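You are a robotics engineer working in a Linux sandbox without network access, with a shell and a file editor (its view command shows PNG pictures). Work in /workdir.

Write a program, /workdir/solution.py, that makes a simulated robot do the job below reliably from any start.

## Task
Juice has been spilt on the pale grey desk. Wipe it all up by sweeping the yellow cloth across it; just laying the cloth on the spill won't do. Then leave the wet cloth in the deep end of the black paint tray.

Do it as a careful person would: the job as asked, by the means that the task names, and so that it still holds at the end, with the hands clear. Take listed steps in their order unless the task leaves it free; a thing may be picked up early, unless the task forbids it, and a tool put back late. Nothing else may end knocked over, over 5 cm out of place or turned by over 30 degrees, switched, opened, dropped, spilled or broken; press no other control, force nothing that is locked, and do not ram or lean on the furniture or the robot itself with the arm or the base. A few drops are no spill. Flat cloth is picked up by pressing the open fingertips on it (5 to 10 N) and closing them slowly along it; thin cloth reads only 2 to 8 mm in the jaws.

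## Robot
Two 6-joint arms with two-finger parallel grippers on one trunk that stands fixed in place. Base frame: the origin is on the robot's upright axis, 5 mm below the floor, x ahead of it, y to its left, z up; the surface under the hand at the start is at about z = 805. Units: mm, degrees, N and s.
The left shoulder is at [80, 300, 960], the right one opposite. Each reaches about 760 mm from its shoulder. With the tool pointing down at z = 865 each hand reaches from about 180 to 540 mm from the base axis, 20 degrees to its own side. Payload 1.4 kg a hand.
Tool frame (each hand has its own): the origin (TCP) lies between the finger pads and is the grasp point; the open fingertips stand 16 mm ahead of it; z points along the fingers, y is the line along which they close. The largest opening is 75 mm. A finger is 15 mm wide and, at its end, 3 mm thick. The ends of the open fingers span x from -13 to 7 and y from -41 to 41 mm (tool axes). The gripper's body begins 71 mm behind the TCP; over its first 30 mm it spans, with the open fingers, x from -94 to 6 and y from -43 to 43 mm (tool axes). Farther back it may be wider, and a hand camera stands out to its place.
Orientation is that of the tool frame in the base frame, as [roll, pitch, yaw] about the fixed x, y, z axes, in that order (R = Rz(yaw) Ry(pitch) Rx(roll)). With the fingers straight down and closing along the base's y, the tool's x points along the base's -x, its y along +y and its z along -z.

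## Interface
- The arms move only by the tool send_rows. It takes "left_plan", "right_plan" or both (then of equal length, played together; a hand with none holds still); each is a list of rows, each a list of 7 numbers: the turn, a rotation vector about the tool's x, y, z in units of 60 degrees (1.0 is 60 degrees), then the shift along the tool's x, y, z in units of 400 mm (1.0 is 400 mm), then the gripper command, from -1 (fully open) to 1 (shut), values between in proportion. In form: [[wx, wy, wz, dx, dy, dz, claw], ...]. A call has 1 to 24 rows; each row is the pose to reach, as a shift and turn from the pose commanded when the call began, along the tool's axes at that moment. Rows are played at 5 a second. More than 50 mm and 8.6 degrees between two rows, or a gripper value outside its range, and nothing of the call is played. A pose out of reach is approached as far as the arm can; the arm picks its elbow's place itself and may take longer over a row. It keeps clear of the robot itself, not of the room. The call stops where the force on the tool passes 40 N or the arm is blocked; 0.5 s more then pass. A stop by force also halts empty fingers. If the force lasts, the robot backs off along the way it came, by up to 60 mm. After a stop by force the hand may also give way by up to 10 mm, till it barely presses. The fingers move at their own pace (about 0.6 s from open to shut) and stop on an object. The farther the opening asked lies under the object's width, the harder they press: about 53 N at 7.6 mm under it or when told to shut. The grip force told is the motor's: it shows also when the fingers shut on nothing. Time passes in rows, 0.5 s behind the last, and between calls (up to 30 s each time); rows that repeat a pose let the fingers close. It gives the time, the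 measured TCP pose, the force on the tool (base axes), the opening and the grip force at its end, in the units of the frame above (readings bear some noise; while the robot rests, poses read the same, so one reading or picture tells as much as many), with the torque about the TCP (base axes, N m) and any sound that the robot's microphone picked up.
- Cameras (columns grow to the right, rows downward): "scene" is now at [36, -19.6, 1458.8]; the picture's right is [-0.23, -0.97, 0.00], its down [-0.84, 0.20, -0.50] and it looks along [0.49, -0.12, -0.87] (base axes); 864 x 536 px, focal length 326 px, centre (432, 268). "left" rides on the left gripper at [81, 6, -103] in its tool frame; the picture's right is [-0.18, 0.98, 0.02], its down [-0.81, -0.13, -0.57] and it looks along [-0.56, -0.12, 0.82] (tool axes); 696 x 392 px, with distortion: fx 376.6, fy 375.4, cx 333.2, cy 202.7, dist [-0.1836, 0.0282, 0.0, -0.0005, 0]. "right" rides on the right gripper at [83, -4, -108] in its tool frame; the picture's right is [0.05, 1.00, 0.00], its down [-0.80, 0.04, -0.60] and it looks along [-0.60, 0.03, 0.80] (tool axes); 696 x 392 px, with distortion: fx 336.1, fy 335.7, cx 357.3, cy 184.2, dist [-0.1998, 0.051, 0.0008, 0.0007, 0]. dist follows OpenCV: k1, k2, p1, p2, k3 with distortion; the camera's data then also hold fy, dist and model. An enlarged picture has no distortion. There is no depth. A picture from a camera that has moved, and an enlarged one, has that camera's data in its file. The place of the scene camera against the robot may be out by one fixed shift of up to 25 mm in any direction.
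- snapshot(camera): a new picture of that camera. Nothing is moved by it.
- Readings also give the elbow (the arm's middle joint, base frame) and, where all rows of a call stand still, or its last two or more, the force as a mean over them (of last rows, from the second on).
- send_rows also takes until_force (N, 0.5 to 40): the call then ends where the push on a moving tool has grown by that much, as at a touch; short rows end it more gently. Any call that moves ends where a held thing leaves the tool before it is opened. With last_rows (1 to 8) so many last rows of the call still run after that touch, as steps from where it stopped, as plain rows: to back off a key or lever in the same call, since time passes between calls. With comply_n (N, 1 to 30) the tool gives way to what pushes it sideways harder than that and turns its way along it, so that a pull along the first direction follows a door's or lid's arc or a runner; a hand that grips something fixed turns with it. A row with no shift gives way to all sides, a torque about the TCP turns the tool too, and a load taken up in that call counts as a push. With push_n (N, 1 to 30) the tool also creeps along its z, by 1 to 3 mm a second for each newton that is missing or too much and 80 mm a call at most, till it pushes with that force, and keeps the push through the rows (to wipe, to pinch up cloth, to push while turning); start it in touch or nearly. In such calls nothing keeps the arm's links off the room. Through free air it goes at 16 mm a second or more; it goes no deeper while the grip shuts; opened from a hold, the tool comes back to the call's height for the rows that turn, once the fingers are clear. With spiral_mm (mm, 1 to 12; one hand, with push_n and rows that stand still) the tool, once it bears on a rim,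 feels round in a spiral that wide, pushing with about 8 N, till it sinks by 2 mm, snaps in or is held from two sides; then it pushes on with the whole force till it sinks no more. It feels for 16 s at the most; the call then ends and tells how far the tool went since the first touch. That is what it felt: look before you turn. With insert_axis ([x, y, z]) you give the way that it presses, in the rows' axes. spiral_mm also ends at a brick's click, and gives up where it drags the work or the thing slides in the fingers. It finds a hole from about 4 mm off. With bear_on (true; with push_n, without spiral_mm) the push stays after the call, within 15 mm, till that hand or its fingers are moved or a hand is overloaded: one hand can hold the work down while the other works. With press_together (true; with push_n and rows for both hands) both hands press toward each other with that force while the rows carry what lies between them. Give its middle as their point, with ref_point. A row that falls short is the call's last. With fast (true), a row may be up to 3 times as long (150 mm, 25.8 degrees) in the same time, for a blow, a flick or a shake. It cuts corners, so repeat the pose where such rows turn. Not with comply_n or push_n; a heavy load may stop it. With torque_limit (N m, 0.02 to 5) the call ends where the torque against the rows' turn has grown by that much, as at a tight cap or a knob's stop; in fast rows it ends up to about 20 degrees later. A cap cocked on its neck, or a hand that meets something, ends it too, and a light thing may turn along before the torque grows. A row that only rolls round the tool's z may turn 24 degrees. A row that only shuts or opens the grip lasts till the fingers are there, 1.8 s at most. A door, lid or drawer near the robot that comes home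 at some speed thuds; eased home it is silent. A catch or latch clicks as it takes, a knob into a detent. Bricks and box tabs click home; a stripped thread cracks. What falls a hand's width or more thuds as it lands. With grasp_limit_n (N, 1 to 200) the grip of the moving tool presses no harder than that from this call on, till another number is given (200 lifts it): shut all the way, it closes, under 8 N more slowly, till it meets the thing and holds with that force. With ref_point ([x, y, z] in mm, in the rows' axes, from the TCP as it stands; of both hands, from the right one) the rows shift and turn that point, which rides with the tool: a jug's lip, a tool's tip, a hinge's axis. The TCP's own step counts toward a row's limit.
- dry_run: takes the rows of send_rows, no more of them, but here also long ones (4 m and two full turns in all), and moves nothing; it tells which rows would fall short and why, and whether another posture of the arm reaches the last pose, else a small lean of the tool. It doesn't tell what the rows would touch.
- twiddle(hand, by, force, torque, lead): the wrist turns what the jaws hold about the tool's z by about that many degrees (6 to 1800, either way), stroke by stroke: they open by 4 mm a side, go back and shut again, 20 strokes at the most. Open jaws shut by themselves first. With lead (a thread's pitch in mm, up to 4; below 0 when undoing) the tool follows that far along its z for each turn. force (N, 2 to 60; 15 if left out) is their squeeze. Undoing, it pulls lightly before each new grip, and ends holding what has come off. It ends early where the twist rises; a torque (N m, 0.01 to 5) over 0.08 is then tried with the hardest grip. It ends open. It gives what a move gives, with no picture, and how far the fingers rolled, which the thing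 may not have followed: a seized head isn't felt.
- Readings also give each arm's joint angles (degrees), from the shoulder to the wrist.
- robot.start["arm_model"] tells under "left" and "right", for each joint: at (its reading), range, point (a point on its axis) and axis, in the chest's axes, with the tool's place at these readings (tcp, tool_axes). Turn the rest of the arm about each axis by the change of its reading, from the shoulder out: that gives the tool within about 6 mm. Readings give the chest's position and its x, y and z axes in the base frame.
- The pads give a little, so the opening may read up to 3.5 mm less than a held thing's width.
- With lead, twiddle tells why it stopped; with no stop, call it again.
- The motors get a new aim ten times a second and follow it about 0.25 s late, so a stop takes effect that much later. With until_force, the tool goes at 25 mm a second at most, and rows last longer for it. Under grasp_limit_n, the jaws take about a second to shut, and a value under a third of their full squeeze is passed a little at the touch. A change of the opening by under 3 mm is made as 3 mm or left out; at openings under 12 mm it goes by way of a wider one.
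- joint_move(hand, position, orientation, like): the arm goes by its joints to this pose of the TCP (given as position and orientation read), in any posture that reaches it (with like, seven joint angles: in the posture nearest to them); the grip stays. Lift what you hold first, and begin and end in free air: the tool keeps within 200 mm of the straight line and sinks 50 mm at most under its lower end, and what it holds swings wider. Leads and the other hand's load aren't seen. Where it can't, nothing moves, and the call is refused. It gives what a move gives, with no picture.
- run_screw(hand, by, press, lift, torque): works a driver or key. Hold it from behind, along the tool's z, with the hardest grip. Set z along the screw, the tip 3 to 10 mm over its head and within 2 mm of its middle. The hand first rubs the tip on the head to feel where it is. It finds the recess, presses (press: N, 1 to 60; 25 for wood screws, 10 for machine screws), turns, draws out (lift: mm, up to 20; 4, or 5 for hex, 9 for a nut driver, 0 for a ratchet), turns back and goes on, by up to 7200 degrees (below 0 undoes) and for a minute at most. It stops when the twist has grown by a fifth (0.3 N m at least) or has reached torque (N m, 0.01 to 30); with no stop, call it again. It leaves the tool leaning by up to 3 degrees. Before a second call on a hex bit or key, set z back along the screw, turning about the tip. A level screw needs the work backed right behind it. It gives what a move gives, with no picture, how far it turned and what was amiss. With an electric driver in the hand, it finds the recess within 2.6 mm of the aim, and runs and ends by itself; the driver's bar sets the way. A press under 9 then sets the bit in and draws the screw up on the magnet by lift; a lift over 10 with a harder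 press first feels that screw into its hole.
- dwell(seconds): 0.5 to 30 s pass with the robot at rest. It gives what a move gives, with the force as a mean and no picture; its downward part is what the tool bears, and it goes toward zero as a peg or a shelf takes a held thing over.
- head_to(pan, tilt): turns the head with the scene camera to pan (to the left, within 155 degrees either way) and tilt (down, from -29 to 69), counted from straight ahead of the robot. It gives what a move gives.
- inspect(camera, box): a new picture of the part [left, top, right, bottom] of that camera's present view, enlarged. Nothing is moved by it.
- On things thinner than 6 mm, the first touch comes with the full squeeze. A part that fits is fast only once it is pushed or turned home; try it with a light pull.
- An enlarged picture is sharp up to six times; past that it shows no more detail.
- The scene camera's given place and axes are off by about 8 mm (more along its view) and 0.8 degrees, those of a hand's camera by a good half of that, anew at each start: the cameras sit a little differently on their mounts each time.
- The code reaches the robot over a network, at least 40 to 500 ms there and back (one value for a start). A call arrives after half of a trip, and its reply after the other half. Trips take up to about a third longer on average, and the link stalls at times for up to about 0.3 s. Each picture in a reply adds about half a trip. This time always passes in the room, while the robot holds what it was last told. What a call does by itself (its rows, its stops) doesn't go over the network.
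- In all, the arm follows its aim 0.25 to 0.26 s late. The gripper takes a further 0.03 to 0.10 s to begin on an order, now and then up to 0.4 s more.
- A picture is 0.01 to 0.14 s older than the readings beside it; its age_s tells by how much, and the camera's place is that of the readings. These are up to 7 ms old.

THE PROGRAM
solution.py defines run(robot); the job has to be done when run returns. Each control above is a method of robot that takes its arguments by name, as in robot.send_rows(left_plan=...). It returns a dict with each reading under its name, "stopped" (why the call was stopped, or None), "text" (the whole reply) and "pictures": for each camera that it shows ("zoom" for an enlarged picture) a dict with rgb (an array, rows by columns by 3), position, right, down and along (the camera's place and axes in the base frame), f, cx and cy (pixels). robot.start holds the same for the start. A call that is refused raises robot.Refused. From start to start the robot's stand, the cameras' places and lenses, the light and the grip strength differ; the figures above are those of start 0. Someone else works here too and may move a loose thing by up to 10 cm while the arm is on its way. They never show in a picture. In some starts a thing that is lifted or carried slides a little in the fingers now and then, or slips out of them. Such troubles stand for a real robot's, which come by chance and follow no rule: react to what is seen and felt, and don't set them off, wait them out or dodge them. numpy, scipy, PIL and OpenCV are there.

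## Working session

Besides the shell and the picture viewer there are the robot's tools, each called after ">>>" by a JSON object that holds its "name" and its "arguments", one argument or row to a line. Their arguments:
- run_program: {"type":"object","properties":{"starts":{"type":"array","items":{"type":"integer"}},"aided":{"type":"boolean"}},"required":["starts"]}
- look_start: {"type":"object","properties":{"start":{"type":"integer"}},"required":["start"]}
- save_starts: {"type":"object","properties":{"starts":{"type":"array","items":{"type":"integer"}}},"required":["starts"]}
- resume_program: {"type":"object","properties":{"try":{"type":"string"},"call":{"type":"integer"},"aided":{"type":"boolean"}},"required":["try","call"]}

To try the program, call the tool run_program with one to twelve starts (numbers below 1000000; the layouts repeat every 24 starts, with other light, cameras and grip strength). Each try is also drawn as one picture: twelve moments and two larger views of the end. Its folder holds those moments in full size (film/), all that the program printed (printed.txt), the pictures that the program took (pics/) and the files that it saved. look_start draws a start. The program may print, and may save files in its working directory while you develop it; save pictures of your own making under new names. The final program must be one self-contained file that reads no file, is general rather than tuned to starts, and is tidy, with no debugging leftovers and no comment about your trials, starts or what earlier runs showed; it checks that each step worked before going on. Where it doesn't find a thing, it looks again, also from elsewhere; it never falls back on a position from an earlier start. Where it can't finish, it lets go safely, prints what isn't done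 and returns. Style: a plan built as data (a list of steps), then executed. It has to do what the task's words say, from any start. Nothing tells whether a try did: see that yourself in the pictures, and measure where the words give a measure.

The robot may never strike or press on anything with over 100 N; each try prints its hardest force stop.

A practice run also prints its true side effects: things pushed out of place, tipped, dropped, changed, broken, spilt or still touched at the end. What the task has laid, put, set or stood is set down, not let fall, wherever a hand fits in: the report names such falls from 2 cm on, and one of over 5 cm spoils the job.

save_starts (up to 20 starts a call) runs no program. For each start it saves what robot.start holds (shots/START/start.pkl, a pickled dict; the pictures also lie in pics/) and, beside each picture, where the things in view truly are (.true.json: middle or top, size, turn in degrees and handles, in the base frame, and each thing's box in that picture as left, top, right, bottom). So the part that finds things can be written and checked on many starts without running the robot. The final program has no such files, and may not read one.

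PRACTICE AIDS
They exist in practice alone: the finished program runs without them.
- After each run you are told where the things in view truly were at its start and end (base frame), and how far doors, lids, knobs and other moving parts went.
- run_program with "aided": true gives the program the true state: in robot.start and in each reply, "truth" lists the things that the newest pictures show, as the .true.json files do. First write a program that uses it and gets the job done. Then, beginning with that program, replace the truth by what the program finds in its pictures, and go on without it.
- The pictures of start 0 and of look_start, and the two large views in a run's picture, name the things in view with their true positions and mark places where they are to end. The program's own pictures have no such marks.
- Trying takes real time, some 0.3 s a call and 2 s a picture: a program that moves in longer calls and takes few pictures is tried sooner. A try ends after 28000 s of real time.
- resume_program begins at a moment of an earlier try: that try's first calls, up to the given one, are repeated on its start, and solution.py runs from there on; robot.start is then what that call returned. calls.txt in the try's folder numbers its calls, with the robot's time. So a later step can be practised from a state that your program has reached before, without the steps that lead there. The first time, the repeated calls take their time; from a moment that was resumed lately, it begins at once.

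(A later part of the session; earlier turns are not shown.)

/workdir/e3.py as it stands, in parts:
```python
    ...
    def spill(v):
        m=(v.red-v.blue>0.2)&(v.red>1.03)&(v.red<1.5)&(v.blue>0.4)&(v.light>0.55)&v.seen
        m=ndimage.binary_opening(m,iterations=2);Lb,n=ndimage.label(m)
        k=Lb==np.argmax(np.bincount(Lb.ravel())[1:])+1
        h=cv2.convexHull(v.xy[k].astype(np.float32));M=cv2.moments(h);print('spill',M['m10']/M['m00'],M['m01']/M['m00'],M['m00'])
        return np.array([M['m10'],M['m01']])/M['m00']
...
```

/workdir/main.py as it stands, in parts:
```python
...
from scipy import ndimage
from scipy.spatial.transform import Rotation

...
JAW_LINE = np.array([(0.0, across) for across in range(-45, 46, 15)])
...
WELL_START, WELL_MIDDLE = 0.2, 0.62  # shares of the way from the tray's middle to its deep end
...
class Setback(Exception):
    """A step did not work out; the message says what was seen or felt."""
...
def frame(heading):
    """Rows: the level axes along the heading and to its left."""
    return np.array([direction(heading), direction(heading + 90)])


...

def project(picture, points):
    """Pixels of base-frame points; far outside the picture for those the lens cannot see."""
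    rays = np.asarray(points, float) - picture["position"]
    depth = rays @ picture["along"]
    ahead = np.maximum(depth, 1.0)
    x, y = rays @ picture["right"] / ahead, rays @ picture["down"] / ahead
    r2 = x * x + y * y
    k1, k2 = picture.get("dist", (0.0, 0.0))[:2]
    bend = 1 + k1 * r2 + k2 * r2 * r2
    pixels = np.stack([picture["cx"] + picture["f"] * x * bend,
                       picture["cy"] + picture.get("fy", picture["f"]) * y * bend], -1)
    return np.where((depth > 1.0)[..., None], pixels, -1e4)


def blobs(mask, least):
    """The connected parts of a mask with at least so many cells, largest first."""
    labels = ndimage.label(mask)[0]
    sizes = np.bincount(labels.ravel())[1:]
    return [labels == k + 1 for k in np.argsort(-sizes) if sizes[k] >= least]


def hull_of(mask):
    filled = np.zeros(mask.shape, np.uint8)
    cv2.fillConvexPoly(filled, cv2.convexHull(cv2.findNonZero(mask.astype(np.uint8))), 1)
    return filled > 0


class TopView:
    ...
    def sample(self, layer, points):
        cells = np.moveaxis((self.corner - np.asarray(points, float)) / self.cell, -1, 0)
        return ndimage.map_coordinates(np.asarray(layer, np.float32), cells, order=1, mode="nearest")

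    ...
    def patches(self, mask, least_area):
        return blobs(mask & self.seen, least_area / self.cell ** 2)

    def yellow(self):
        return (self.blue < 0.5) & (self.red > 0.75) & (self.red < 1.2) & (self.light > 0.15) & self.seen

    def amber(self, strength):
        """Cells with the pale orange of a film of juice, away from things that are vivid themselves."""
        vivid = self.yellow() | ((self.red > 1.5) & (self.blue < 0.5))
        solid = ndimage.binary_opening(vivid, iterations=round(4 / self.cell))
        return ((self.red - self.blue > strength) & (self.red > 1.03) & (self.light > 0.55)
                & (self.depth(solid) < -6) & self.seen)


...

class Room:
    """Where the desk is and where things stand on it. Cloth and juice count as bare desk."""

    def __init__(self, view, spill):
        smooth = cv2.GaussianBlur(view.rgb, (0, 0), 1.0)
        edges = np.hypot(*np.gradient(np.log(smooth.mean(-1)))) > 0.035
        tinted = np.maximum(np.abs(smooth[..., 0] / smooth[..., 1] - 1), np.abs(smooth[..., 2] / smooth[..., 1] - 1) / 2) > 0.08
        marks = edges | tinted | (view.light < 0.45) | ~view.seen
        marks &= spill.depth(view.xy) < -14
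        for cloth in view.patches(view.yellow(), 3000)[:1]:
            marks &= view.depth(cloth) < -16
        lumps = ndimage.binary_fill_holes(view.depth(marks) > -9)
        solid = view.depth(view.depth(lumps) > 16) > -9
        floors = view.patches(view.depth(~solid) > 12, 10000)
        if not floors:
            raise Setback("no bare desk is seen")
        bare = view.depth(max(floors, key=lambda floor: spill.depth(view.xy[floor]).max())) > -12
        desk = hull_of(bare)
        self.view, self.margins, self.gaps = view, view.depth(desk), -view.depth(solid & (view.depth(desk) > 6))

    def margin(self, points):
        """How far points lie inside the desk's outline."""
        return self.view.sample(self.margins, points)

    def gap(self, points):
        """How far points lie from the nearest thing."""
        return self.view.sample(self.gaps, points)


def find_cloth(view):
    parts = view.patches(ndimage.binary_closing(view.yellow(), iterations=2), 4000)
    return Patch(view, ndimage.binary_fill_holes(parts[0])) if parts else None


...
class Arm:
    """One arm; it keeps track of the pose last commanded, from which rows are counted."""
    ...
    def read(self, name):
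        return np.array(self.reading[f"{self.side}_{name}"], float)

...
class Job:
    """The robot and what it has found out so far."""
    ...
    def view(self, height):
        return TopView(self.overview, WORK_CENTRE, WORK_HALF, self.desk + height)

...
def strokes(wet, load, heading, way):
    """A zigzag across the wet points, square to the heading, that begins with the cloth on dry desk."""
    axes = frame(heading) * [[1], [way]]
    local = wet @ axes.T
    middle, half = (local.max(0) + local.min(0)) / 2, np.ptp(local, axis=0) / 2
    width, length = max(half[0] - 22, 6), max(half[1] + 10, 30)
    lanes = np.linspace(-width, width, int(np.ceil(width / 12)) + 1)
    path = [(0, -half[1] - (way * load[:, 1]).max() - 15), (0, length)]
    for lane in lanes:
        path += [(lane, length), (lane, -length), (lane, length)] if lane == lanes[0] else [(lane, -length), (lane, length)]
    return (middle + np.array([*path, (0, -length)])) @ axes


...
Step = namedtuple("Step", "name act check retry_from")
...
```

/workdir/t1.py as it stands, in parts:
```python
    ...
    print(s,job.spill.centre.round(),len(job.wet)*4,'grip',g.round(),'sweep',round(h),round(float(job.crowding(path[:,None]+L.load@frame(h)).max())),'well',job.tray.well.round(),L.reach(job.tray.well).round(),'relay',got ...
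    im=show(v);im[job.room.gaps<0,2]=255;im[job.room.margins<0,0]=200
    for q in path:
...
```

```bash
cd /workdir && sed -n 318,486p main.py
```

```text
    def reach(self, places):
        return np.linalg.norm(places + self.offset - PIVOT[self.side], axis=-1)

    def bearing(self, place):
        return heading_of(place + self.offset - PIVOT[self.side])

    def pose(self, place, z, heading, pitch=PITCH):
        return np.array([*(place + self.offset), z, heading, pitch])

    def lean(self, pose):
        return attitude(self.side, pose)[1]

    def at_height(self, z):
        return np.array([*self.aim[:2], z, *self.aim[3:]])

    def play(self, poses, claws=None, push=None):
        """One call: a row for each pose, pressing straight down with the push if one is given."""
        claws = [self.claw] * len(poses) if claws is None else claws
        attitudes = [attitude(self.side, pose)[0] for pose in poses]
        rows = [np.r_[Rotation.from_matrix(self.axes.T @ axes).as_rotvec(degrees=True) / 60,
                      self.axes.T @ (pose - self.aim)[:3] / 400, claw].tolist()
                for pose, axes, claw in zip(poses, attitudes, claws)]
        options = {} if push is None else {"push_n": push, "insert_axis": (-self.axes[2]).tolist()}
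        self.reading = self.robot.send_rows(**{f"{self.side}_plan": rows}, **options)
        self.aim, self.axes, self.claw = poses[-1].copy(), attitudes[-1], float(claws[-1])
        astray = np.linalg.norm((self.read("position") - self.aim[:3])[:2]) > 35
        if self.reading["stopped"] or astray:
            self.axes = self.measured_axes()
            self.aim[:4] = [*self.read("position"), heading_of(-self.axes[:, 0])]
        if self.load is not None and self.read("width") < LEAST_GRIP:
            self.load = None
            raise Setback(f"the cloth left the {self.side} hand")
        if self.reading["stopped"] or astray:
            raise Setback(f"the {self.side} arm did not get to its goal ({self.reading['stopped'] or 'it fell short'})")

    def move(self, *goals, step=45.0, push=None):
        """Go through the goals on straight lines, in rows of at most the step and 7 degrees."""
        first = Rotation.from_matrix(self.axes.T @ attitude(self.side, self.aim)[0]).as_rotvec(degrees=True)
        if np.linalg.norm(first) > 1.5:
            self.turn_in_place(first)
        poses, here = [], self.aim
        for goal in np.array(goals, float):
            count = max(1, int(np.ceil(np.linalg.norm((goal - here)[:3]) / step)))
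            for _ in range(4):
                leg = np.linspace(here, goal, count + 1)
                turns = Rotation.from_matrix([attitude(self.side, pose)[0] for pose in leg])
                sharpest = np.degrees((turns[:-1].inv() * turns[1:]).magnitude().max())
                if sharpest <= 7.0:
                    break
                count = int(np.ceil(count * sharpest / 6.8))
            poses += list(leg[1:])
            here = goal
        for start in range(0, len(poses), 24):
            self.play(poses[start:start + 24], push=push)

    def turn_in_place(self, turn):
        """Bring the tool back to the attitude of its pose after a call that was cut short."""
        shares = np.linspace(0, 1, int(np.linalg.norm(turn) / 7) + 2)[1:]
        rows = [[*(share * turn / 60).tolist(), 0.0, 0.0, 0.0, self.claw] for share in shares]
        self.reading = self.robot.send_rows(**{f"{self.side}_plan": rows})
        self.axes = attitude(self.side, self.aim)[0]

    def set_claw(self, claw, rows=1, push=None):
        self.play([self.aim] * rows, np.linspace(self.claw, claw, rows + 1)[1:], push)

    def press(self, push):
        """Creep down until the hand sinks no farther."""
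        for _ in range(8):
            before = self.read("position")[2]
            self.play([self.aim] * 6, push=push)
            if before - self.read("position")[2] < 3.0:
                return
        raise Setback(f"the {self.side} hand felt nothing under it")

    def rise(self, z):
        """Go straight up to z. Pressing leaves the command deeper than is known, so it is read anew."""
        for _ in range(3):
            if self.read("position")[2] > z - 20:
                break
            self.move(self.at_height(self.aim[2] + z - self.read("position")[2] + 8), step=25.0)
            self.aim[2] = self.read("position")[2] + 3

    def park(self, safe_z):
        if np.linalg.norm(self.aim - PARKED[self.side]) > 1:
            self.rise(safe_z)
            self.move(PARKED[self.side])


class Job:
    """The robot and what it has found out so far."""

    def __init__(self, robot):
        self.robot = robot
        self.arms = [Arm(robot, "right"), Arm(robot, "left")]
        self.desk, self.desk_felt = NOMINAL_DESK, False
        self.gaze = self.scene = self.overview = None
        self.spill = self.wet = self.cloth = self.tray = self.room = None
        self.sweep_headings = []

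    @property
    def holder(self):
        return next((arm for arm in self.arms if arm.load is not None), None)

    def nearest_arm(self, place):
        return min(self.arms, key=lambda arm: arm.reach(place))

    def photo(self, centre, half, z, gaze=GAZES[0]):
        """An enlarged scene picture of a level rectangle."""
        if gaze != self.gaze:
            self.robot.head_to(pan=gaze[0], tilt=gaze[1])
            self.gaze, self.scene = gaze, self.robot.snapshot(camera="scene")["pictures"]["scene"]
        corners = centre[:2] + grid_of([-1, 1], [-1, 1]).reshape(4, 2) * half
        size = np.shape(self.scene["rgb"])[1::-1]
        pixels = np.clip(project(self.scene, np.c_[corners, np.full(4, z)]), 0, size)
        if np.ptp(pixels, axis=0).min() < 20:
            raise Setback("the place to look at is outside the picture")
        box = np.r_[pixels.min(0), pixels.max(0)].round().astype(int).tolist()
        return self.robot.inspect(camera="scene", box=box)["pictures"]["zoom"]

    def close_up(self, centre, half, z, gaze=GAZES[0]):
        return TopView(self.photo(centre, half, z, gaze), centre, half, z, cell=1.0)

    def look(self, gaze=GAZES[0]):
        self.overview = self.photo(WORK_CENTRE, WORK_HALF, self.desk + TRAY_HEIGHT / 2, gaze)

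    def view(self, height):
        return TopView(self.overview, WORK_CENTRE, WORK_HALF, self.desk + height)

    def search(self, name, finder, height):
        """Find a thing in the latest overview, or else in new ones with the head turned."""
        for gaze in [None, *GAZES]:
            if gaze is not None:
                self.look(gaze)
            found = finder(self.view(height))
            if found is not None:
                return found
        raise Setback(f"the {name} is not seen")

    def park_empty_hands(self):
        for arm in self.arms:
            if arm.load is None:
                arm.park(self.desk + HOVER_HEIGHT)

    def crowding(self, points):
        """How far points of the hand or cloth come too near the tray and the other things."""
        intrusion = np.maximum(20 - np.minimum(self.room.gap(points), 10 - self.tray.depth(points)), 0)
        return intrusion.max(-1) + 4 * intrusion.mean(-1)

    def free_spot(self, outline, penalty):
        """The place on the desk where an outline has room and the penalty is least, and its cost."""
        places = self.room.view.xy[::6, ::6].reshape(-1, 2)
        places = places[(self.room.margin(places) > 45) & (self.room.gap(places) > 20)]
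        if not len(places):
            raise Setback("there is no free place on the desk")
        points = places[:, None] + outline
        costs = self.crowding(points) + np.maximum(15 - self.room.margin(points), 0).max(-1) + penalty(places)
        return costs.min(), places[costs.argmin()]


# ---------------------------------------------------------------- choosing grips and paths

def squeezed(cloth, place, heading):
    """The cloth's outline about the hand, once the jaws have gathered it."""
    points = (cloth.thinned(14.0) - place) @ frame(heading).T
    points[:, 1] = np.sign(points[:, 1]) * np.maximum(np.abs(points[:, 1]) - 22, 0.6 * np.abs(points[:, 1]))
    return points


def choose_grip(job, arm):
```

View /workdir/view/a.png

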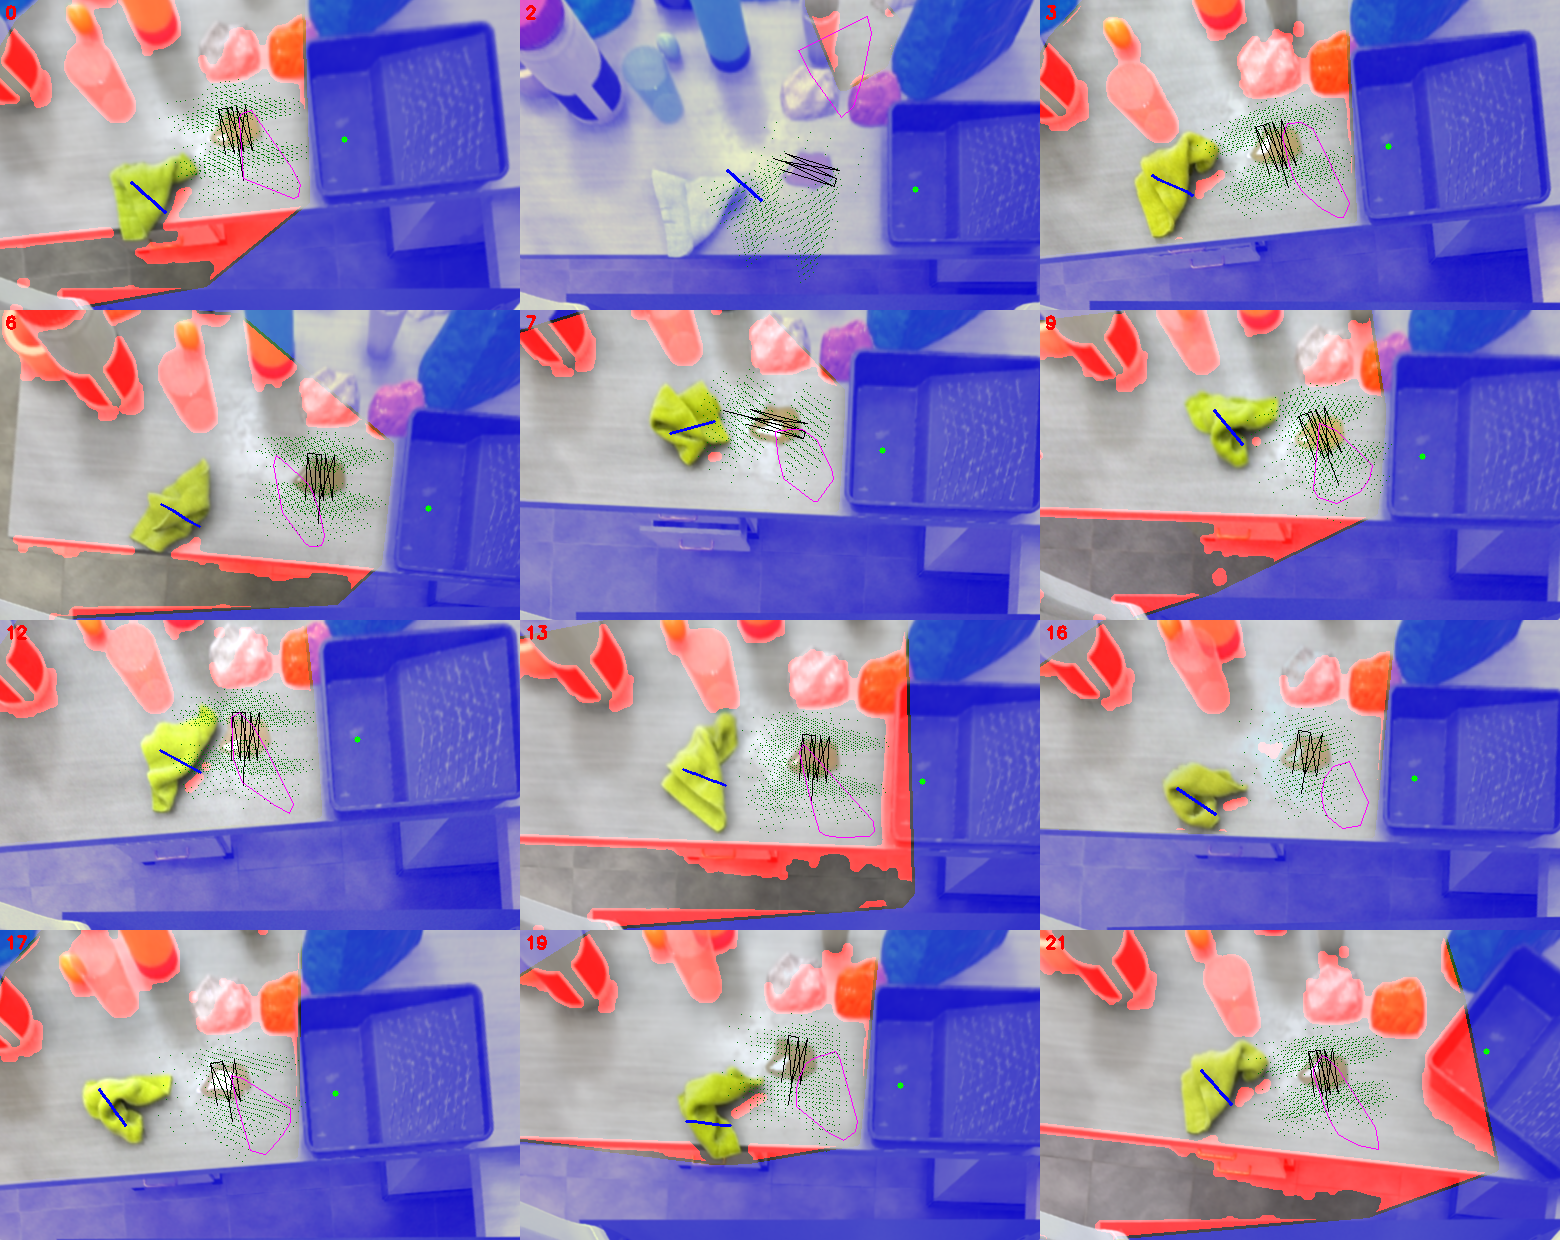

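```bash
cd /workdir && python - <<'E'
s=open('main.py').read()
a=s.index('class Room:');b=s.index('def find_cloth')
s=s[:a]+'''class Room:
    """The desk's front edge and the things that stand behind it. Cloth and juice count as bare desk."""

    def __init__(self, view, spill):
        smooth = cv2.GaussianBlur(view.rgb, (0, 0), 1.0)
        edges = np.hypot(*np.gradient(np.log(smooth.mean(-1)))) > 0.035
        tinted = np.any(np.abs(smooth[..., ::2] / smooth[..., 1:2] - 1) > (0.08, 0.16), -1)
        marks = (edges | tinted | (view.light < 0.45) | ~view.seen) & (spill.depth(view.xy) < -14)
        fields = view.patches(view.depth(~marks & (view.light > 0.65)) > 14, 8000)
        if not fields:
            raise Setback("no bare desk is seen")
        bare = view.depth(max(fields, key=lambda field: spill.depth(view.xy[field]).max())) > -18
        outline = ConvexHull(view.xy[bare])
        lengths = np.linalg.norm(np.subtract(*outline.points[outline.simplices.T]), axis=-1)
        self.view, self.front = view, outline.equations[np.argmax(lengths * (outline.equations[:, 0] < -0.85))]
        for cloth in view.patches(view.yellow(), 3000)[:1]:
            marks &= view.depth(hull_of(cloth)) < -16
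        things = np.zeros_like(marks)
        for lump in view.patches(view.depth(marks & (self.margin(view.xy) > 12)) > -9, 3200):
            things |= hull_of(lump & marks) if lump.sum() * view.cell ** 2 < 20000 else view.depth(lump) > 9
        self.gaps = -view.depth(things)

    def margin(self, points):
        """How far points lie behind the desk's front edge."""
        return -(points @ self.front[:2] + self.front[2])

    def gap(self, points):
        """How far points lie from the nearest thing."""
        return self.view.sample(self.gaps, points)


'''+s[b:]
s=s.replace("from scipy.spatial.transform","from scipy.spatial import ConvexHull\nfrom scipy.spatial.transform")
a=s.index('def project');b=s.index('def blobs')
s=s[:a]+'''def project(picture, points):
    """Pixels of base-frame points; far outside the picture for those behind the lens."""
    rays = np.asarray(points, float) - picture["position"]
    depth = (rays @ picture["along"])[..., None]
    sideways = np.stack([rays @ picture["right"], rays @ picture["down"]], -1)
    pixels = (picture["cx"], picture["cy"]) + picture["f"] * sideways / np.maximum(depth, 1.0)
    return np.where(depth > 1.0, pixels, -1e4)


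'''+s[b:]
open('main.py','w').write(s)
t=open('t1.py').read().replace("job.room.margins<0","job.room.margin(v.xy)<0")
open('t1.py','w').write(t)
E
cat runs/006_start0/pics/005_scene.json; echo; cat runs/006_start3/pics/005_scene.json; echo; python t1.py
```

```text
{"position": [41.6, -0.1, 1461.8], "right": [-0.0011, -1.0, 0.0], "down": [-0.8486, 0.001, -0.5291], "along": [0.5291, -0.0006, -0.8486], "f": 325.7, "cx": 432.0, "cy": 268.0, "age_s": 0.026}
{"position": [41.7, 0.2, 1461.8], "right": [0.0015, -1.0, 0.0], "down": [-0.8484, -0.0012, -0.5293], "along": [0.5293, 0.0008, -0.8484], "f": 377.7, "cx": 432.0, "cy": 268.0, "age_s": 0.028}
0 [511. 126.] 5448 grip [376. 296. 825. -40.  14.] sweep -71 30 well [493. -89.] 582.0 relay [446.  72.] 30 536.0 [0.06 0.04 0.48 0.05 0.02 0.07]
2 [430.  22.] 5316 grip [344. 248. 825. -30.  14.] sweep 3 35 well [ 392. -191.] 592.0 relay [386.   0.] 28 443.0 [0.05 0.03 0.51 0.05 0.02 0.09]
3 [478. 125.] 5636 grip [400. 336. 825. -25.  14.] sweep -83 16 well [477. -96.] 575.0 relay [422.  60.] 28 511.0 [0.04 0.04 0.4  0.05 0.02 0.08]
6 [435. -43.] 5544 grip [360. 240. 825. -41.  14.] sweep -92 10 well [ 375. -256.] 639.0 relay [386.   0.] 28 443.0 [0.05 0.04 0.39 0.04 0.01 0.07]
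7 [540.  87.] 5708 grip [536. 256. 825.  25.  14.] sweep -4 4 well [ 490. -123.] 603.0 relay [458.  48.] 27 529.0 [0.05 0.04 0.39 0.04 0.02 0.07]
9 [523.  37.] 5400 grip [536. 224. 825. -60.  14.] sweep -90 30 well [ 477. -164.] 624.0 relay [434.  12.] 27 487.0 [0.04 0.03 0.52 0.04 0.01 0.06]
12 [538. 111.] 6124 grip [488. 248. 825. -28.  14.] sweep -72 40 well [ 533. -115.] 629.0 relay [470.  84.] 30 562.0 [0.04 0.03 0.46 0.05 0.02 0.07]
13 [494.  10.] 5624 grip [448. 232. 825. -11.  14.] sweep -94 36 well [ 449. -204.] 637.0 relay [410. -12.] 28 453.0 [0.04 0.04 0.41 0.05 0.02 0.08]
16 [502.  65.] 4756 grip [416. 280. 825. -34.  14.] sweep -98 48 well [ 455. -149.] 598.0 relay [410.  12.] 28 469.0 [0.04 0.04 0.37 0.04 0.01 0.06]
17 [466. 146.] 4604 grip [416. 376. 825. -54.  14.] sweep -91 34 well [445. -69.] 533.0 relay [362.  96.] 32 498.0 [0.04 0.04 0.37 0.04 0.01 0.07]
19 [510.  54.] 5208 grip [400. 232. 825.  -6.  14.] sweep -109 0 well [ 460. -159.] 609.0 relay [422.  36.] 28 494.0 [0.04 0.03 0.37 0.04 0.01 0.06]
21 [486.  30.] 4884 grip [456. 248. 825. -39.  14.] sweep -82 25 well [ 529. -292.] 755.0 relay [410. -12.] 28 453.0 [0.04 0.03 0.4  0.05 0.01 0.06]
```

View /workdir/view/a.png

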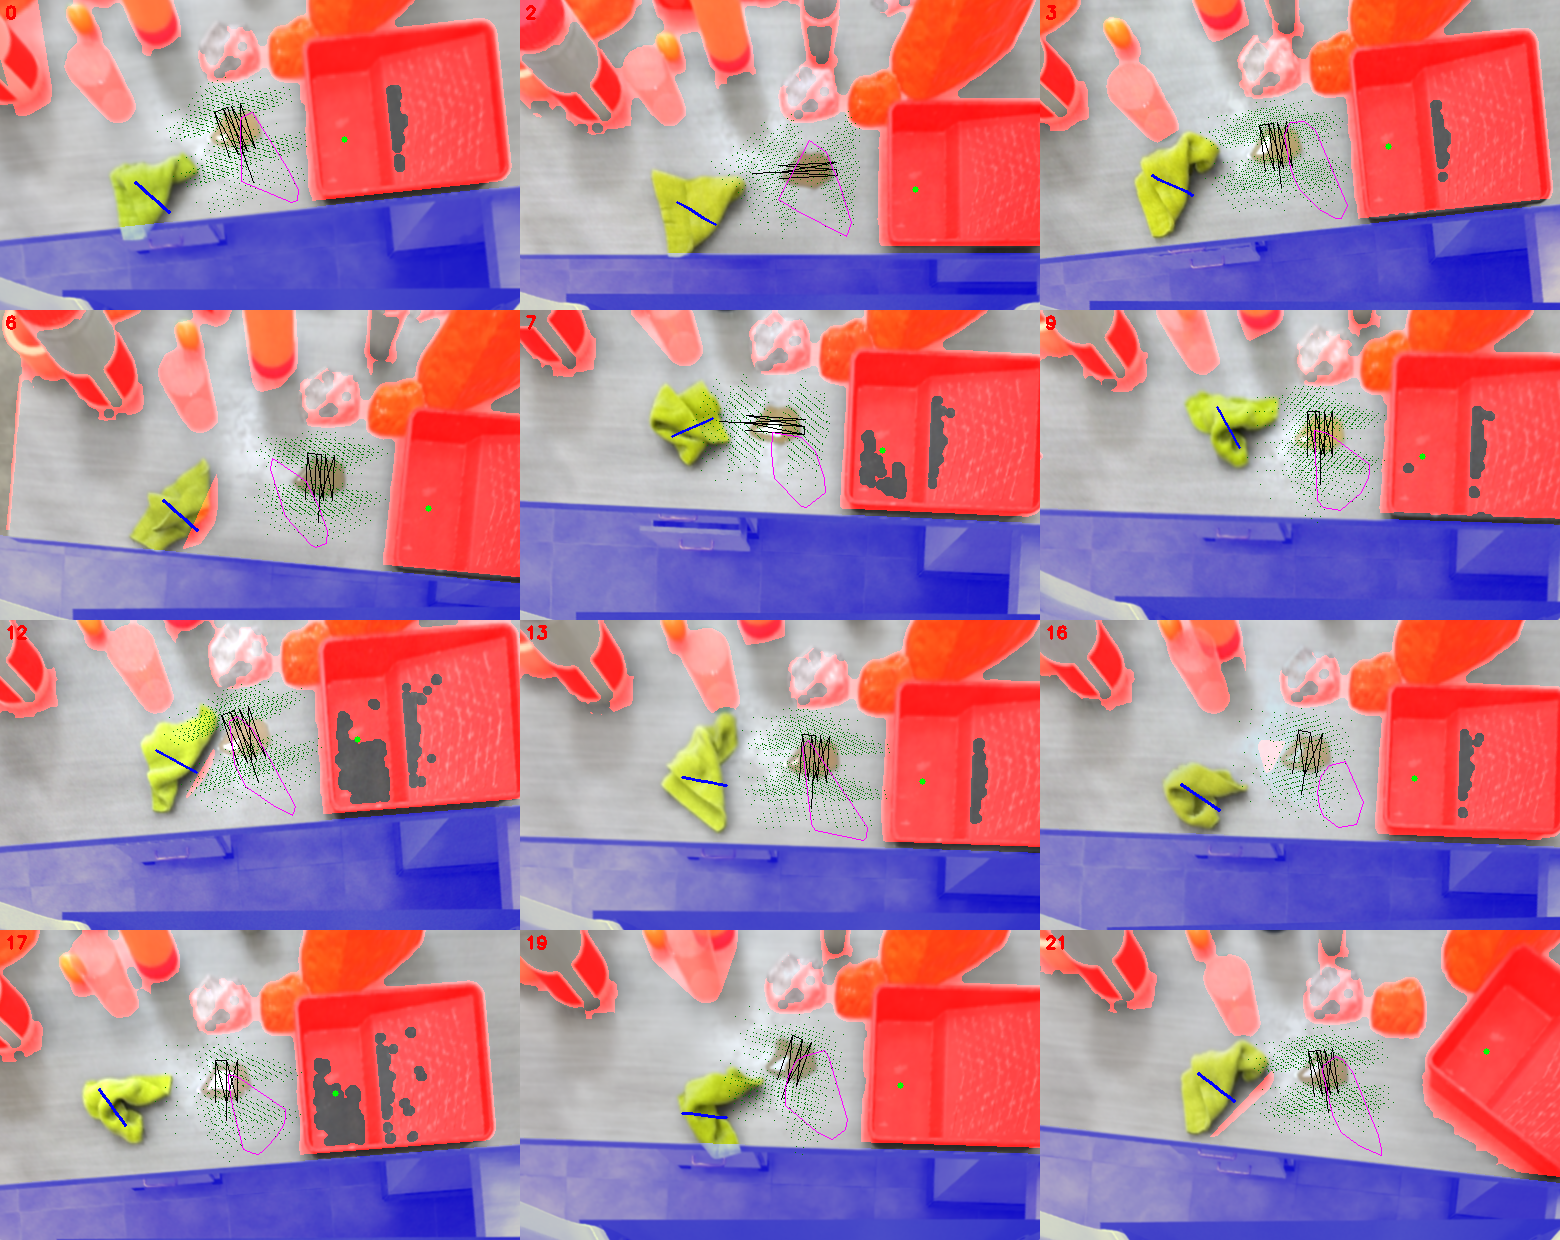

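```bash
cd /workdir && python - <<'E'
s=open('main.py').read()
old=s[s.index("        things = np.zeros_like(marks)"):s.index("        self.gaps = -view.depth(things)")]
new='''        things = np.zeros_like(marks)
        for lump in view.patches(view.depth(marks & (self.margin(view.xy) > 12)) > -12, 3200):
            solid = view.depth(lump) > 12
            if view.depth(hull_of(lump & marks)).max() > 18:
                things |= solid
'''
s=s.replace(old,new).replace('''            solid = view.depth(lump) > 12
            if view.depth(hull_of(lump & marks)).max() > 18:
                things |= solid
''','''            if view.depth(hull_of(lump & marks)).max() > 18:
                things |= view.depth(lump) > 12
''')
s=s.replace("max(half[1] + 10, 30)","max(half[1], 30)")
open('main.py','w').write(s)
E
cat > footer.py <<'E'


# ---- dev logging
import time as _time, pickle as _pickle
_log = open("log.txt", "w")
def _L(*a):
    print(*a, file=_log, flush=True)
def _r(v, n=0):
    return np.round(np.asarray(v, float), n).tolist()
_play = Arm.play
def _play2(self, poses, claws=None, push=None):
    try:
        _play(self, poses, claws, push)
    finally:
        _L(f"t={self.reading['t']:.1f}", self.side, len(poses), "push" if push else "", "goal", _r(poses[-1]), "at", _r(self.read("position")), "w", float(self.read("width")), "F", _r(self.read("force")), self.reading.get("stopped") or "")
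Arm.play = _play2
_n = [0]
def _px(v, p): return tuple((((v.corner - np.asarray(p)[:2]) / v.cell)[::-1]).round().astype(int).tolist())
def _show(v): return np.ascontiguousarray(np.clip(v.rgb[..., ::-1] * 190, 0, 255).astype(np.uint8))
def _save(tag, im):
    _n[0] += 1
    cv2.imwrite(f"dbg_{_n[0]:02d}_{tag}.png", im)
def _base(job, h):
    v = job.view(h); im = _show(v)
    im[np.abs(job.room.gaps) < 2.5] = (0, 0, 255); im[np.abs(job.room.margin(v.xy)) < 1.2] = (255, 0, 0)
    im[np.abs(job.tray.depth(v.xy)) < 1.1] = (0, 255, 0); cv2.circle(im, _px(v, job.tray.well), 3, (0, 255, 0), -1)
    return v, im
_cg = choose_grip
def choose_grip(job, arm):
    g = _cg(job, arm); v, im = _base(job, 20)
    cv2.polylines(im, [np.array([_px(v, p) for p in g[:2] - arm.offset + JAW_LINE @ frame(g[3])])], False, (255, 0, 0), 2)
    _save("grip", im); _L("grip", arm.side, _r(g), "cloth", _r(job.cloth.centre + arm.offset), "offset", _r(arm.offset), "desk", job.desk)
    return g
_cs = choose_sweep
def choose_sweep(job, arm):
    h, path = _cs(job, arm); v, im = _base(job, 0)
    cv2.polylines(im, [np.array([_px(v, p) for p in path])], False, (0, 0, 0), 1)
    _save("sweep", im); _L("sweep", h, _r(path + arm.offset), "spill", _r(job.spill.centre + arm.offset))
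    return h, path
_ld = lay_down
def lay_down(job, arm, floor=0.0):
    if floor:
        v, im = _base(job, 64); _save("bed", im); _L("bed", _r(arm.aim), "well", _r(job.tray.well + arm.offset), job.tray)
    _ld(job, arm, floor)
_cu = Job.close_up
def _cu2(self, *a):
    v = _cu(self, *a); im = _show(v); im[np.abs(self.spill.depth(v.xy)) < 0.5] = (255, 0, 0); im[v.amber(0.15)] = (0, 0, 255)
    _save("dry", im); _L("close-up: max amber", float(np.max((v.red - v.blue)[self.spill.depth(v.xy) > -5])))
    return v
Job.close_up = _cu2
def _wrap(step):
    def act(job):
        _L("==", step.name); step.act(job)
    def check(job):
        try:
            step.check(job)
        finally:
            if step.check is check_cloth_in_well:
                v, im = _base(job, 64); _save("well", im)
                local = job.tray.local(job.cloth.points)
                _L("well check", np.mean(job.tray.depth((find_cloth(v) or job.cloth).points) < 2), np.mean(local[:, 0] < WELL_START * job.tray.half[0]), _r(local.mean(0)), _r(job.tray.half))
    return Step(step.name, act, check, step.retry_from)
PLAN = [_wrap(s) for s in PLAN]
E
cat main.py footer.py > solution.py; python t1.py | cut -c1-120
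```

```text
0 [511. 126.] 5448 grip [376. 296. 825. -40.  14.] sweep -71 20 well [493. -89.] 582.0 relay [446.  72.] 30 536.0 [0.06 
2 [430.  22.] 5316 grip [344. 248. 825. -30.  14.] sweep -27 46 well [ 392. -191.] 592.0 relay [386.   0.] 28 443.0 [0.0
3 [478. 125.] 5636 grip [400. 336. 825. -25.  14.] sweep -83 12 well [477. -96.] 575.0 relay [422.  60.] 28 511.0 [0.04 
6 [435. -43.] 5544 grip [360. 240. 825. -31.  14.] sweep -92 11 well [ 375. -256.] 639.0 relay [386.   0.] 28 443.0 [0.0
7 [540.  87.] 5708 grip [536. 256. 825.  25.  14.] sweep -4 9 well [ 490. -123.] 603.0 relay [458.  36.] 27 521.0 [0.04 
9 [523.  37.] 5400 grip [536. 224. 825. -60.  14.] sweep -90 25 well [ 477. -164.] 624.0 relay [434.  12.] 27 487.0 [0.0
12 [538. 111.] 6124 grip [488. 240. 825. -28.  14.] sweep -82 14 well [ 533. -115.] 629.0 relay [482.  48.] 30 547.0 [0.
13 [494.  10.] 5624 grip [448. 232. 825. -11.  14.] sweep -94 34 well [ 449. -204.] 637.0 relay [410. -12.] 28 453.0 [0.
16 [502.  65.] 4756 grip [416. 280. 825. -34.  14.] sweep -98 41 well [ 455. -149.] 598.0 relay [410.  12.] 28 469.0 [0.
17 [466. 146.] 4604 grip [416. 376. 825. -54.  14.] sweep -111 28 well [445. -69.] 533.0 relay [362.  96.] 32 498.0 [0.0
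19 [510.  54.] 5208 grip [400. 232. 825.  -6.  14.] sweep -109 0 well [ 460. -159.] 609.0 relay [422.  36.] 28 494.0 [0.
21 [486.  30.] 4884 grip [456. 248. 825. -39.  14.] sweep -92 0 well [ 529. -292.] 755.0 relay [410. -12.] 28 453.0 [0.0
```

>>> {"name": "run_program", "arguments": {
  "starts": [0,17]
}}

```text
start 0: the program ran to its end; ended at 140 s after 75 calls; force stops 0; side effects: none; picture: runs/007_start0/film.png
truly, at the start (base frame, mm): yellow cleaning cloth middle [368.0, 292.0, 819.0], its own corners [[443.0, 232.0, 809.0], [422.0, 304.0, 809.0], [273.0, 350.0, 806.0], [396.0, 337.0, 829.0]], 42% lying open; paint tray middle [482.0, -188.0, 837.0], turned -84.0 degrees; drinking glass middle [539.0, 361.0, 850.0], turned 70.0 degrees; crumpled sandwich wrapper middle [636.0, 139.0, 827.0]; green flask middle [700.0, 283.0, 918.0], turned 80.0 degrees; lime middle [689.0, 420.0, 825.0], turned 98.0 degrees; filler jar middle [591.0, 562.0, 899.0], turned 126.0 degrees; flask stopper middle [700.0, 283.0, 1036.0], turned 80.0 degrees; crumpled snack packet middle [633.0, 10.0, 833.0]; green lunch bag middle [755.0, -136.0, 895.0]; black tool pouch middle [78.0, -532.0, 819.0]; tape measure middle [790.0, 405.0, 823.0], turned 68.0 degrees
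truly, at the end (base frame, mm): yellow cleaning cloth middle [461.0, 109.0, 821.0], its own corners [[541.0, 42.0, 813.0], [473.0, 106.0, 807.0], [407.0, 213.0, 817.0], [497.0, 128.0, 829.0]], 42% lying open; paint tray middle [482.0, -188.0, 837.0], turned -84.0 degrees; drinking glass middle [539.0, 361.0, 850.0], turned 70.0 degrees; black tool pouch middle [78.0, -532.0, 819.0]; filler jar lid middle [591.0, 562.0, 982.0], turned 126.0 degrees; filler jar middle [591.0, 562.0, 899.0], turned 126.0 degrees; flask stopper middle [700.0, 283.0, 1036.0], turned 80.0 degrees; glove box middle [243.0, -829.0, 760.0], turned 169.0 degrees; green flask middle [700.0, 283.0, 918.0], turned 80.0 degrees; lime middle [689.0, 420.0, 825.0], turned 98.0 degrees
Setback in 'wipe up the juice': the left arm did not get to its goal (it fell short).
Setback in 'wipe up the juice': the left arm did not get to its goal (it fell short).
Setback in 'wipe up the juice': the left arm did not get to its goal (it fell short).
Setback in 'wipe up the juice': the left arm did not get to its goal (it fell short).
Setback in 'wipe up the juice': the left arm did not get to its goal (it fell short).
The left hand could not be cleared: the left arm did not get to its goal (it fell short).
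Not done: wipe up the juice; get the cloth ready for the tray; lay the cloth in the deep end; stand clear of a dry desk.

start 17: the program ran to its end; ended at 183 s after 133 calls; force stops 0; side effects: yellow cloth is still touched; picture: runs/007_start17/film.png
truly, at the start (base frame, mm): yellow cleaning cloth middle [437.0, 344.0, 814.0], its own corners [[493.0, 247.0, 800.0], [457.0, 396.0, 800.0], [384.0, 329.0, 801.0], [469.0, 405.0, 816.0]], 36% lying open; paint tray middle [468.0, -174.0, 830.0], turned -86.0 degrees; drinking glass middle [644.0, 348.0, 842.0], turned 115.0 degrees; crumpled sandwich wrapper middle [630.0, 149.0, 820.0]; lime middle [690.0, 428.0, 817.0], turned 96.0 degrees; filler jar middle [596.0, 572.0, 891.0], turned 124.0 degrees; green flask middle [730.0, 278.0, 910.0], turned 126.0 degrees; filler jar lid middle [596.0, 572.0, 974.0], turned 124.0 degrees; flask stopper middle [730.0, 278.0, 1028.0], turned 126.0 degrees; crumpled snack packet middle [624.0, 20.0, 825.0]; green lunch bag middle [742.0, -129.0, 888.0]; black tool pouch middle [55.0, -507.0, 811.0]
truly, at the end (base frame, mm): yellow cleaning cloth middle [291.0, -533.0, 1030.0], its own corners [[349.0, -607.0, 977.0], [243.0, -481.0, 990.0], [270.0, -496.0, 978.0], [286.0, -504.0, 1020.0]], 17% lying open; paint tray middle [467.0, -156.0, 830.0], turned -85.0 degrees; filler jar lid middle [596.0, 572.0, 974.0], turned 124.0 degrees; black tool pouch middle [55.0, -507.0, 811.0]; filler jar middle [596.0, 572.0, 891.0], turned 124.0 degrees; glove box middle [243.0, -763.0, 752.0], turned 88.0 degrees; drinking glass middle [644.0, 348.0, 842.0], turned 115.0 degrees
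Setback in 'wipe up the juice': the left arm did not get to its goal (it fell short).
Setback in 'lay the cloth in the deep end': the left arm did not get to its goal (it fell short).
Setback in 'get the cloth ready for the tray': the right arm did not get to its goal (stopped in row 6 (right hand): the held thing left the tool; the commanded pose is now the measured one).
Setback in 'get the cloth ready for the tray': the cloth is not seen.
Setback in 'get the cloth ready for the tray': the cloth is not seen.
Setback in 'get the cloth ready for the tray': the cloth is not seen.
Setback in 'get the cloth ready for the tray': the cloth is not seen.
Not done: get the cloth ready for the tray; lay the cloth in the deep end; stand clear of a dry desk.
```

```bash
cd /workdir && ls runs/007_start0; cut -c1-200 runs/007_start0/log.txt | head -40; echo; cut -c1-200 runs/007_start17/log.txt | sed 's/\.0\b//g' | tail -n +10
```

```text
calls.txt
dbg_01_grip.png
dbg_02_sweep.png
dbg_03_sweep.png
dbg_04_sweep.png
dbg_05_sweep.png
dbg_06_sweep.png
film
film.png
log.txt
pics
printed.txt
solution.py
== clear the view
t=1.4 right 4  goal [398.0, -302.0, 973.0, 0.0, 0.0] at [396.0, -303.0, 967.0] w 75.0 F [1.0, 1.0, -3.0] 
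t=3.5 right 7  goal [280.0, -530.0, 1040.0, -46.0, 10.0] at [279.0, -531.0, 1044.0] w 75.0 F [-4.0, 5.0, -4.0] 
t=5.0 left 4  goal [394.0, 303.0, 973.0, -0.0, 0.0] at [392.0, 304.0, 966.0] w 75.0 F [-2.0, 0.0, -3.0] 
t=6.9 left 6  goal [290.0, 480.0, 1035.0, 38.0, 10.0] at [291.0, 482.0, 1035.0] w 75.0 F [-3.0, -2.0, -5.0] 
== find the spill
== match the camera to the hands
t=13.7 right 18  goal [360.0, 49.0, 945.0, 30.0, 0.0] at [358.0, 46.0, 952.0] w 75.0 F [-9.0, -11.0, -4.0] 
t=15.2 right 1  goal [360.0, 49.0, 945.0, 30.0, 0.0] at [360.0, 48.0, 952.0] w 0.0 F [1.0, 1.0, 1.0] 
t=19.8 right 18  goal [280.0, -530.0, 1040.0, -46.0, 10.0] at [280.0, -530.0, 1044.0] w 0.0 F [-4.0, 6.0, -5.0] 
t=22.5 left 10  goal [360.0, 49.0, 945.0, -24.0, 0.0] at [360.0, 48.0, 950.0] w 75.0 F [-8.0, 6.0, -3.0] 
t=24.1 left 1  goal [360.0, 49.0, 945.0, -24.0, 0.0] at [360.0, 47.0, 949.0] w 0.0 F [-6.0, 5.0, -2.0] 
== pick up the cloth
t=27.1 left 10  goal [290.0, 480.0, 1035.0, 38.0, 10.0] at [287.0, 480.0, 1040.0] w 0.0 F [-3.0, -2.0, -3.0] 
grip left [359.0, 305.0, 825.0, -39.0, 14.0] cloth [354.0, 307.0] offset [-17.0, 9.0] desk 805.0
t=31.1 left 12  goal [359.0, 305.0, 965.0, -39.0, 14.0] at [359.0, 306.0, 972.0] w 75.0 F [2.0, 2.0, 2.0] 
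t=32.7 left 3  goal [359.0, 305.0, 890.0, -39.0, 14.0] at [360.0, 306.0, 899.0] w 75.0 F [-0.0, 0.0, 2.0] 
t=34.4 left 5  goal [359.0, 305.0, 825.0, -39.0, 14.0] at [362.0, 306.0, 834.0] w 75.0 F [0.0, 1.0, 2.0] 
t=36.4 left 6 push goal [359.0, 305.0, 825.0, -39.0, 14.0] at [363.0, 306.0, 825.0] w 75.0 F [-0.0, 1.0, 8.0] 
t=38.3 left 6 push goal [359.0, 305.0, 825.0, -39.0, 14.0] at [363.0, 306.0, 824.0] w 75.0 F [-1.0, 2.0, 9.0] 
t=41.4 left 10 push goal [359.0, 305.0, 825.0, -39.0, 14.0] at [367.0, 303.0, 823.0] w 12.4 F [-2.0, -1.0, 10.0] 
t=42.7 left 3  goal [359.0, 305.0, 898.0, -39.0, 14.0] at [357.0, 305.0, 878.0] w 12.4 F [1.0, -0.0, -4.0] 
== wipe up the juice
sweep -80.79249416811925 [[386.0, 121.0], [529.0, 144.0], [525.0, 171.0], [454.0, 160.0], [525.0, 171.0], [457.0, 142.0], [528.0, 153.0], [460.0, 124.0], [531.0, 135.0], [463.0, 106.0], [534.0, 117.0]
t=45.6 left 7  goal [386.0, 121.0, 888.0, -81.0, 14.0] at [386.0, 125.0, 891.0] w 11.6 F [-7.0, 2.0, -1.0] 
t=47.0 left 4  goal [386.0, 121.0, 813.0, -81.0, 14.0] at [389.0, 121.0, 826.0] w 11.6 F [-1.0, 0.0, 7.0] 
t=52.5 left 24 push goal [484.0, 154.0, 813.0, -81.0, 14.0] at [512.0, 152.0, 824.0] w 11.6 F [6.0, 1.0, 6.0] 
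t=58.0 left 24 push goal [534.0, 117.0, 813.0, -81.0, 14.0] at [531.0, 110.0, 825.0] w 11.6 F [-12.0, 2.0, 6.0] 
t=59.7 left 5 push goal [459.0, 133.0, 813.0, -81.0, 14.0] at [497.0, 118.0, 823.0] w 11.6 F [7.0, -2.0, 6.0] 
== pick up the cloth
== wipe up the juice
sweep -80.79249416811925 [[386.0, 121.0], [529.0, 144.0], [525.0, 171.0], [454.0, 160.0], [525.0, 171.0], [457.0, 142.0], [528.0, 153.0], [460.0, 124.0], [531.0, 135.0], [463.0, 106.0], [534.0, 117.0]
t=62.9 left 3  goal [497.0, 118.0, 896.0, -83.0, 14.0] at [473.0, 129.0, 870.0] w 11.6 F [-8.0, 4.0, -2.0] 
t=64.4 left 4  goal [386.0, 121.0, 888.0, -81.0, 14.0] at [367.0, 128.0, 897.0] w 11.6 F [5.0, -3.0, 1.0] 
t=65.8 left 4  goal [386.0, 121.0, 813.0, -81.0, 14.0] at [358.0, 131.0, 834.0] w 11.6 F [1.0, 0.0, 5.0] 
t=71.3 left 24 push goal [484.0, 154.0, 813.0, -81.0, 14.0] at [467.0, 168.0, 830.0] w 11.6 F [6.0, 1.0, 8.0] 
t=76.8 left 24 push goal [534.0, 117.0, 813.0, -81.0, 14.0] at [482.0, 127.0, 831.0] w 11.4 F [-12.0, 3.0, 8.0] 
== pick up the cloth
== wipe up the juice
sweep -110.79249416811925 [[386.0, 174.0], [533.0, 118.0], [541.0, 139.0], [463.0, 168.0], [541.0, 139.0], [455.0, 148.0], [533.0, 118.0], [447.0, 127.0], [525.0, 97.0], [455.0, 148.0]] spill [494.0, 

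t=21.3 right 20  goal [280, -530, 1040, -46, 10] at [280, -527, 1042] w 0 F [-3, 3, -4] 
t=24.1 left 10  goal [360, 58, 945, -23, 0] at [359, 60, 948] w 74.9 F [-8, 6, -2] 
t=25.8 left 1  goal [360, 58, 945, -23, 0] at [359, 60, 948] w 0 F [-2, 2, -1] 
== pick up the cloth
t=29.1 left 10  goal [290, 480, 1035, 38, 10] at [288, 479, 1036] w 0 F [-4, -4, -6] 
grip left [427, 370, 825, -55, 14] cloth [424, 334] offset [11, -6] desk 805
t=33.7 left 14  goal [427, 370, 965, -55, 14] at [425, 372, 968] w 74.9 F [-8, -0, -3] 
t=35.4 left 3  goal [427, 370, 890, -55, 14] at [427, 373, 897] w 74.9 F [1, -1, 2] 
t=37.1 left 5  goal [427, 370, 825, -55, 14] at [428, 372, 834] w 74.9 F [0, 1, 3] 
t=39 left 6 push goal [427, 370, 825, -55, 14] at [430, 372, 819] w 74.9 F [1, 0, 4] 
t=41 left 6 push goal [427, 370, 825, -55, 14] at [430, 372, 817] w 74.9 F [-2, 0, 8] 
t=45.1 left 10 push goal [427, 370, 825, -55, 14] at [443, 376, 817] w 14.1 F [-2, -1, 9] 
t=46.5 left 3  goal [427, 370, 898, -55, 14] at [430, 373, 865] w 13.8 F [-1, -1, -3] 
== wipe up the juice
sweep -111.0216837012218 [[399, 168], [514, 124], [521, 143], [449, 171], [521, 143], [442, 152], [514, 124], [434, 133], [507, 105], [442, 152]] spill [478, 
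t=49.9 left 9  goal [399, 168, 882, -111, 14] at [397, 172, 882] w 13.1 F [-4, 2, 0] 
t=51.4 left 4  goal [399, 168, 807, -111, 14] at [401, 170, 821] w 13.1 F [0, 1, 7] 
t=57 left 24 push goal [474, 148, 807, -111, 14] at [502, 141, 818] w 12.8 F [9, -1, 6] 
t=62.1 left 22 push goal [442, 152, 807, -111, 14] at [477, 132, 818] w 12.8 F [6, -4, 6] 
== pick up the cloth
== wipe up the juice
sweep -111.0216837012218 [[399, 168], [514, 124], [521, 143], [449, 171], [521, 143], [442, 152], [514, 124], [434, 133], [507, 105], [442, 152]] spill [478, 
t=65.6 left 3  goal [477, 132, 890, -114, 14] at [455, 142, 867] w 12.5 F [-7, 2, -2] 
t=67 left 3  goal [399, 168, 882, -111, 14] at [381, 178, 887] w 12.5 F [6, -1, 1] 
t=68.5 left 4  goal [399, 168, 807, -111, 14] at [374, 180, 823] w 12.5 F [1, 1, 5] 
t=74 left 24 push goal [474, 148, 807, -111, 14] at [458, 161, 821] w 12.2 F [10, -2, 6] 
t=79.2 left 22 push goal [442, 152, 807, -111, 14] at [427, 158, 821] w 12.2 F [6, -4, 6] 
t=80.5 left 3  goal [442, 152, 877, -111, 14] at [416, 163, 869] w 12.5 F [-1, -0, -3] 
t=83.2 left 9  goal [433, 342, 882, -52, 14] at [409, 350, 893] w 12.2 F [2, 0, -2] 
close-up: max amber 0.033933937549591064
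close-up: max amber 0.028295397758483887
== get the cloth ready for the tray
== lay the cloth in the deep end
t=90.4 left 3  goal [433, 342, 954, -52, 14] at [420, 349, 969] w 12.2 F [-6, -0, -3] 
t=94.5 left 14  goal [423, -70, 957, 22, 8] at [406, -58, 934] w 10.6 F [-2, 3, -2] 
bed [423, -70, 957, 22, 8] well [460, -76] Tray(centre=array([ 456.21572926, -173.6303577 ]), half=array([168.        , 141.83808357]), heading=94)
t=97.5 left 7  goal [423, -70, 824, 22, 8] at [398, -61, 829] w 10.6 F [2, -1, 8] 
t=99.8 left 4  goal [423, -70, 824, 22, 8] at [399, -64, 825] w 59.5 F [-2, 0, 6] 
t=101.8 left 6  goal [423, -70, 965, 22, 8] at [406, -63, 931] w 59.5 F [-5, 4, -2] 
t=103.9 left 2  goal [423, -70, 968, 22, 8] at [409, -63, 958] w 59.5 F [-6, 5, -2] 
t=105 left 15  goal [290, 480, 1035, 38, 10] at [406, -54, 964] w 59.5 F [-7, 7, -5] 
well check 1 0 [515, 7] [168, 142]
== get the cloth ready for the tray
t=109.3 left 13  goal [290, 480, 1035, 38, 10] at [294, 483, 1034] w 59.5 F [-4, -4, -4] 
grip right [392, -54, 817, 26, 14] cloth [408, -49] offset [8, 10] desk 797.4
t=113.3 right 12  goal [392, -54, 957, 26, 14] at [393, -54, 964] w 74.6 F [-7, -6, -4] 
t=115 right 3  goal [392, -54, 882, 26, 14] at [393, -52, 892] w 74.6 F [0, 0, 2] 
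t=117 right 6 push goal [392, -54, 882, 26, 14] at [393, -52, 873] w 74.6 F [1, 0, 1] 
t=118.9 right 6 push goal [392, -54, 882, 26, 14] at [394, -52, 854] w 74.6 F [-0, 2, 1] 
t=120.8 right 6 push goal [392, -54, 882, 26, 14] at [393, -52, 835] w 74.6 F [-1, 0, 2] 
t=122.8 right 6 push goal [392, -54, 882, 26, 14] at [395, -51, 829] w 74.6 F [-1, -0, 6] 
t=124.7 right 6 push goal [392, -54, 882, 26, 14] at [396, -51, 828] w 74.6 F [-1, 0, 8] 
t=127.8 right 10 push goal [392, -54, 882, 26, 14] at [400, -51, 832] w 17 F [0, 1, 2] stopped in row 6 (right hand): the held thing left the tool; the commanded pose is now th
== get the cloth ready for the tray
t=131.2 right 6  goal [400, -51, 965, 26, 14] at [399, -52, 950] w 10.6 F [-1, -2, -3] 
t=134.4 right 12  goal [280, -530, 1040, -46, 10] at [278, -529, 1048] w 10.2 F [-3, 5, -4] 
== get the cloth ready for the tray
== get the cloth ready for the tray
== get the cloth ready for the tray
```

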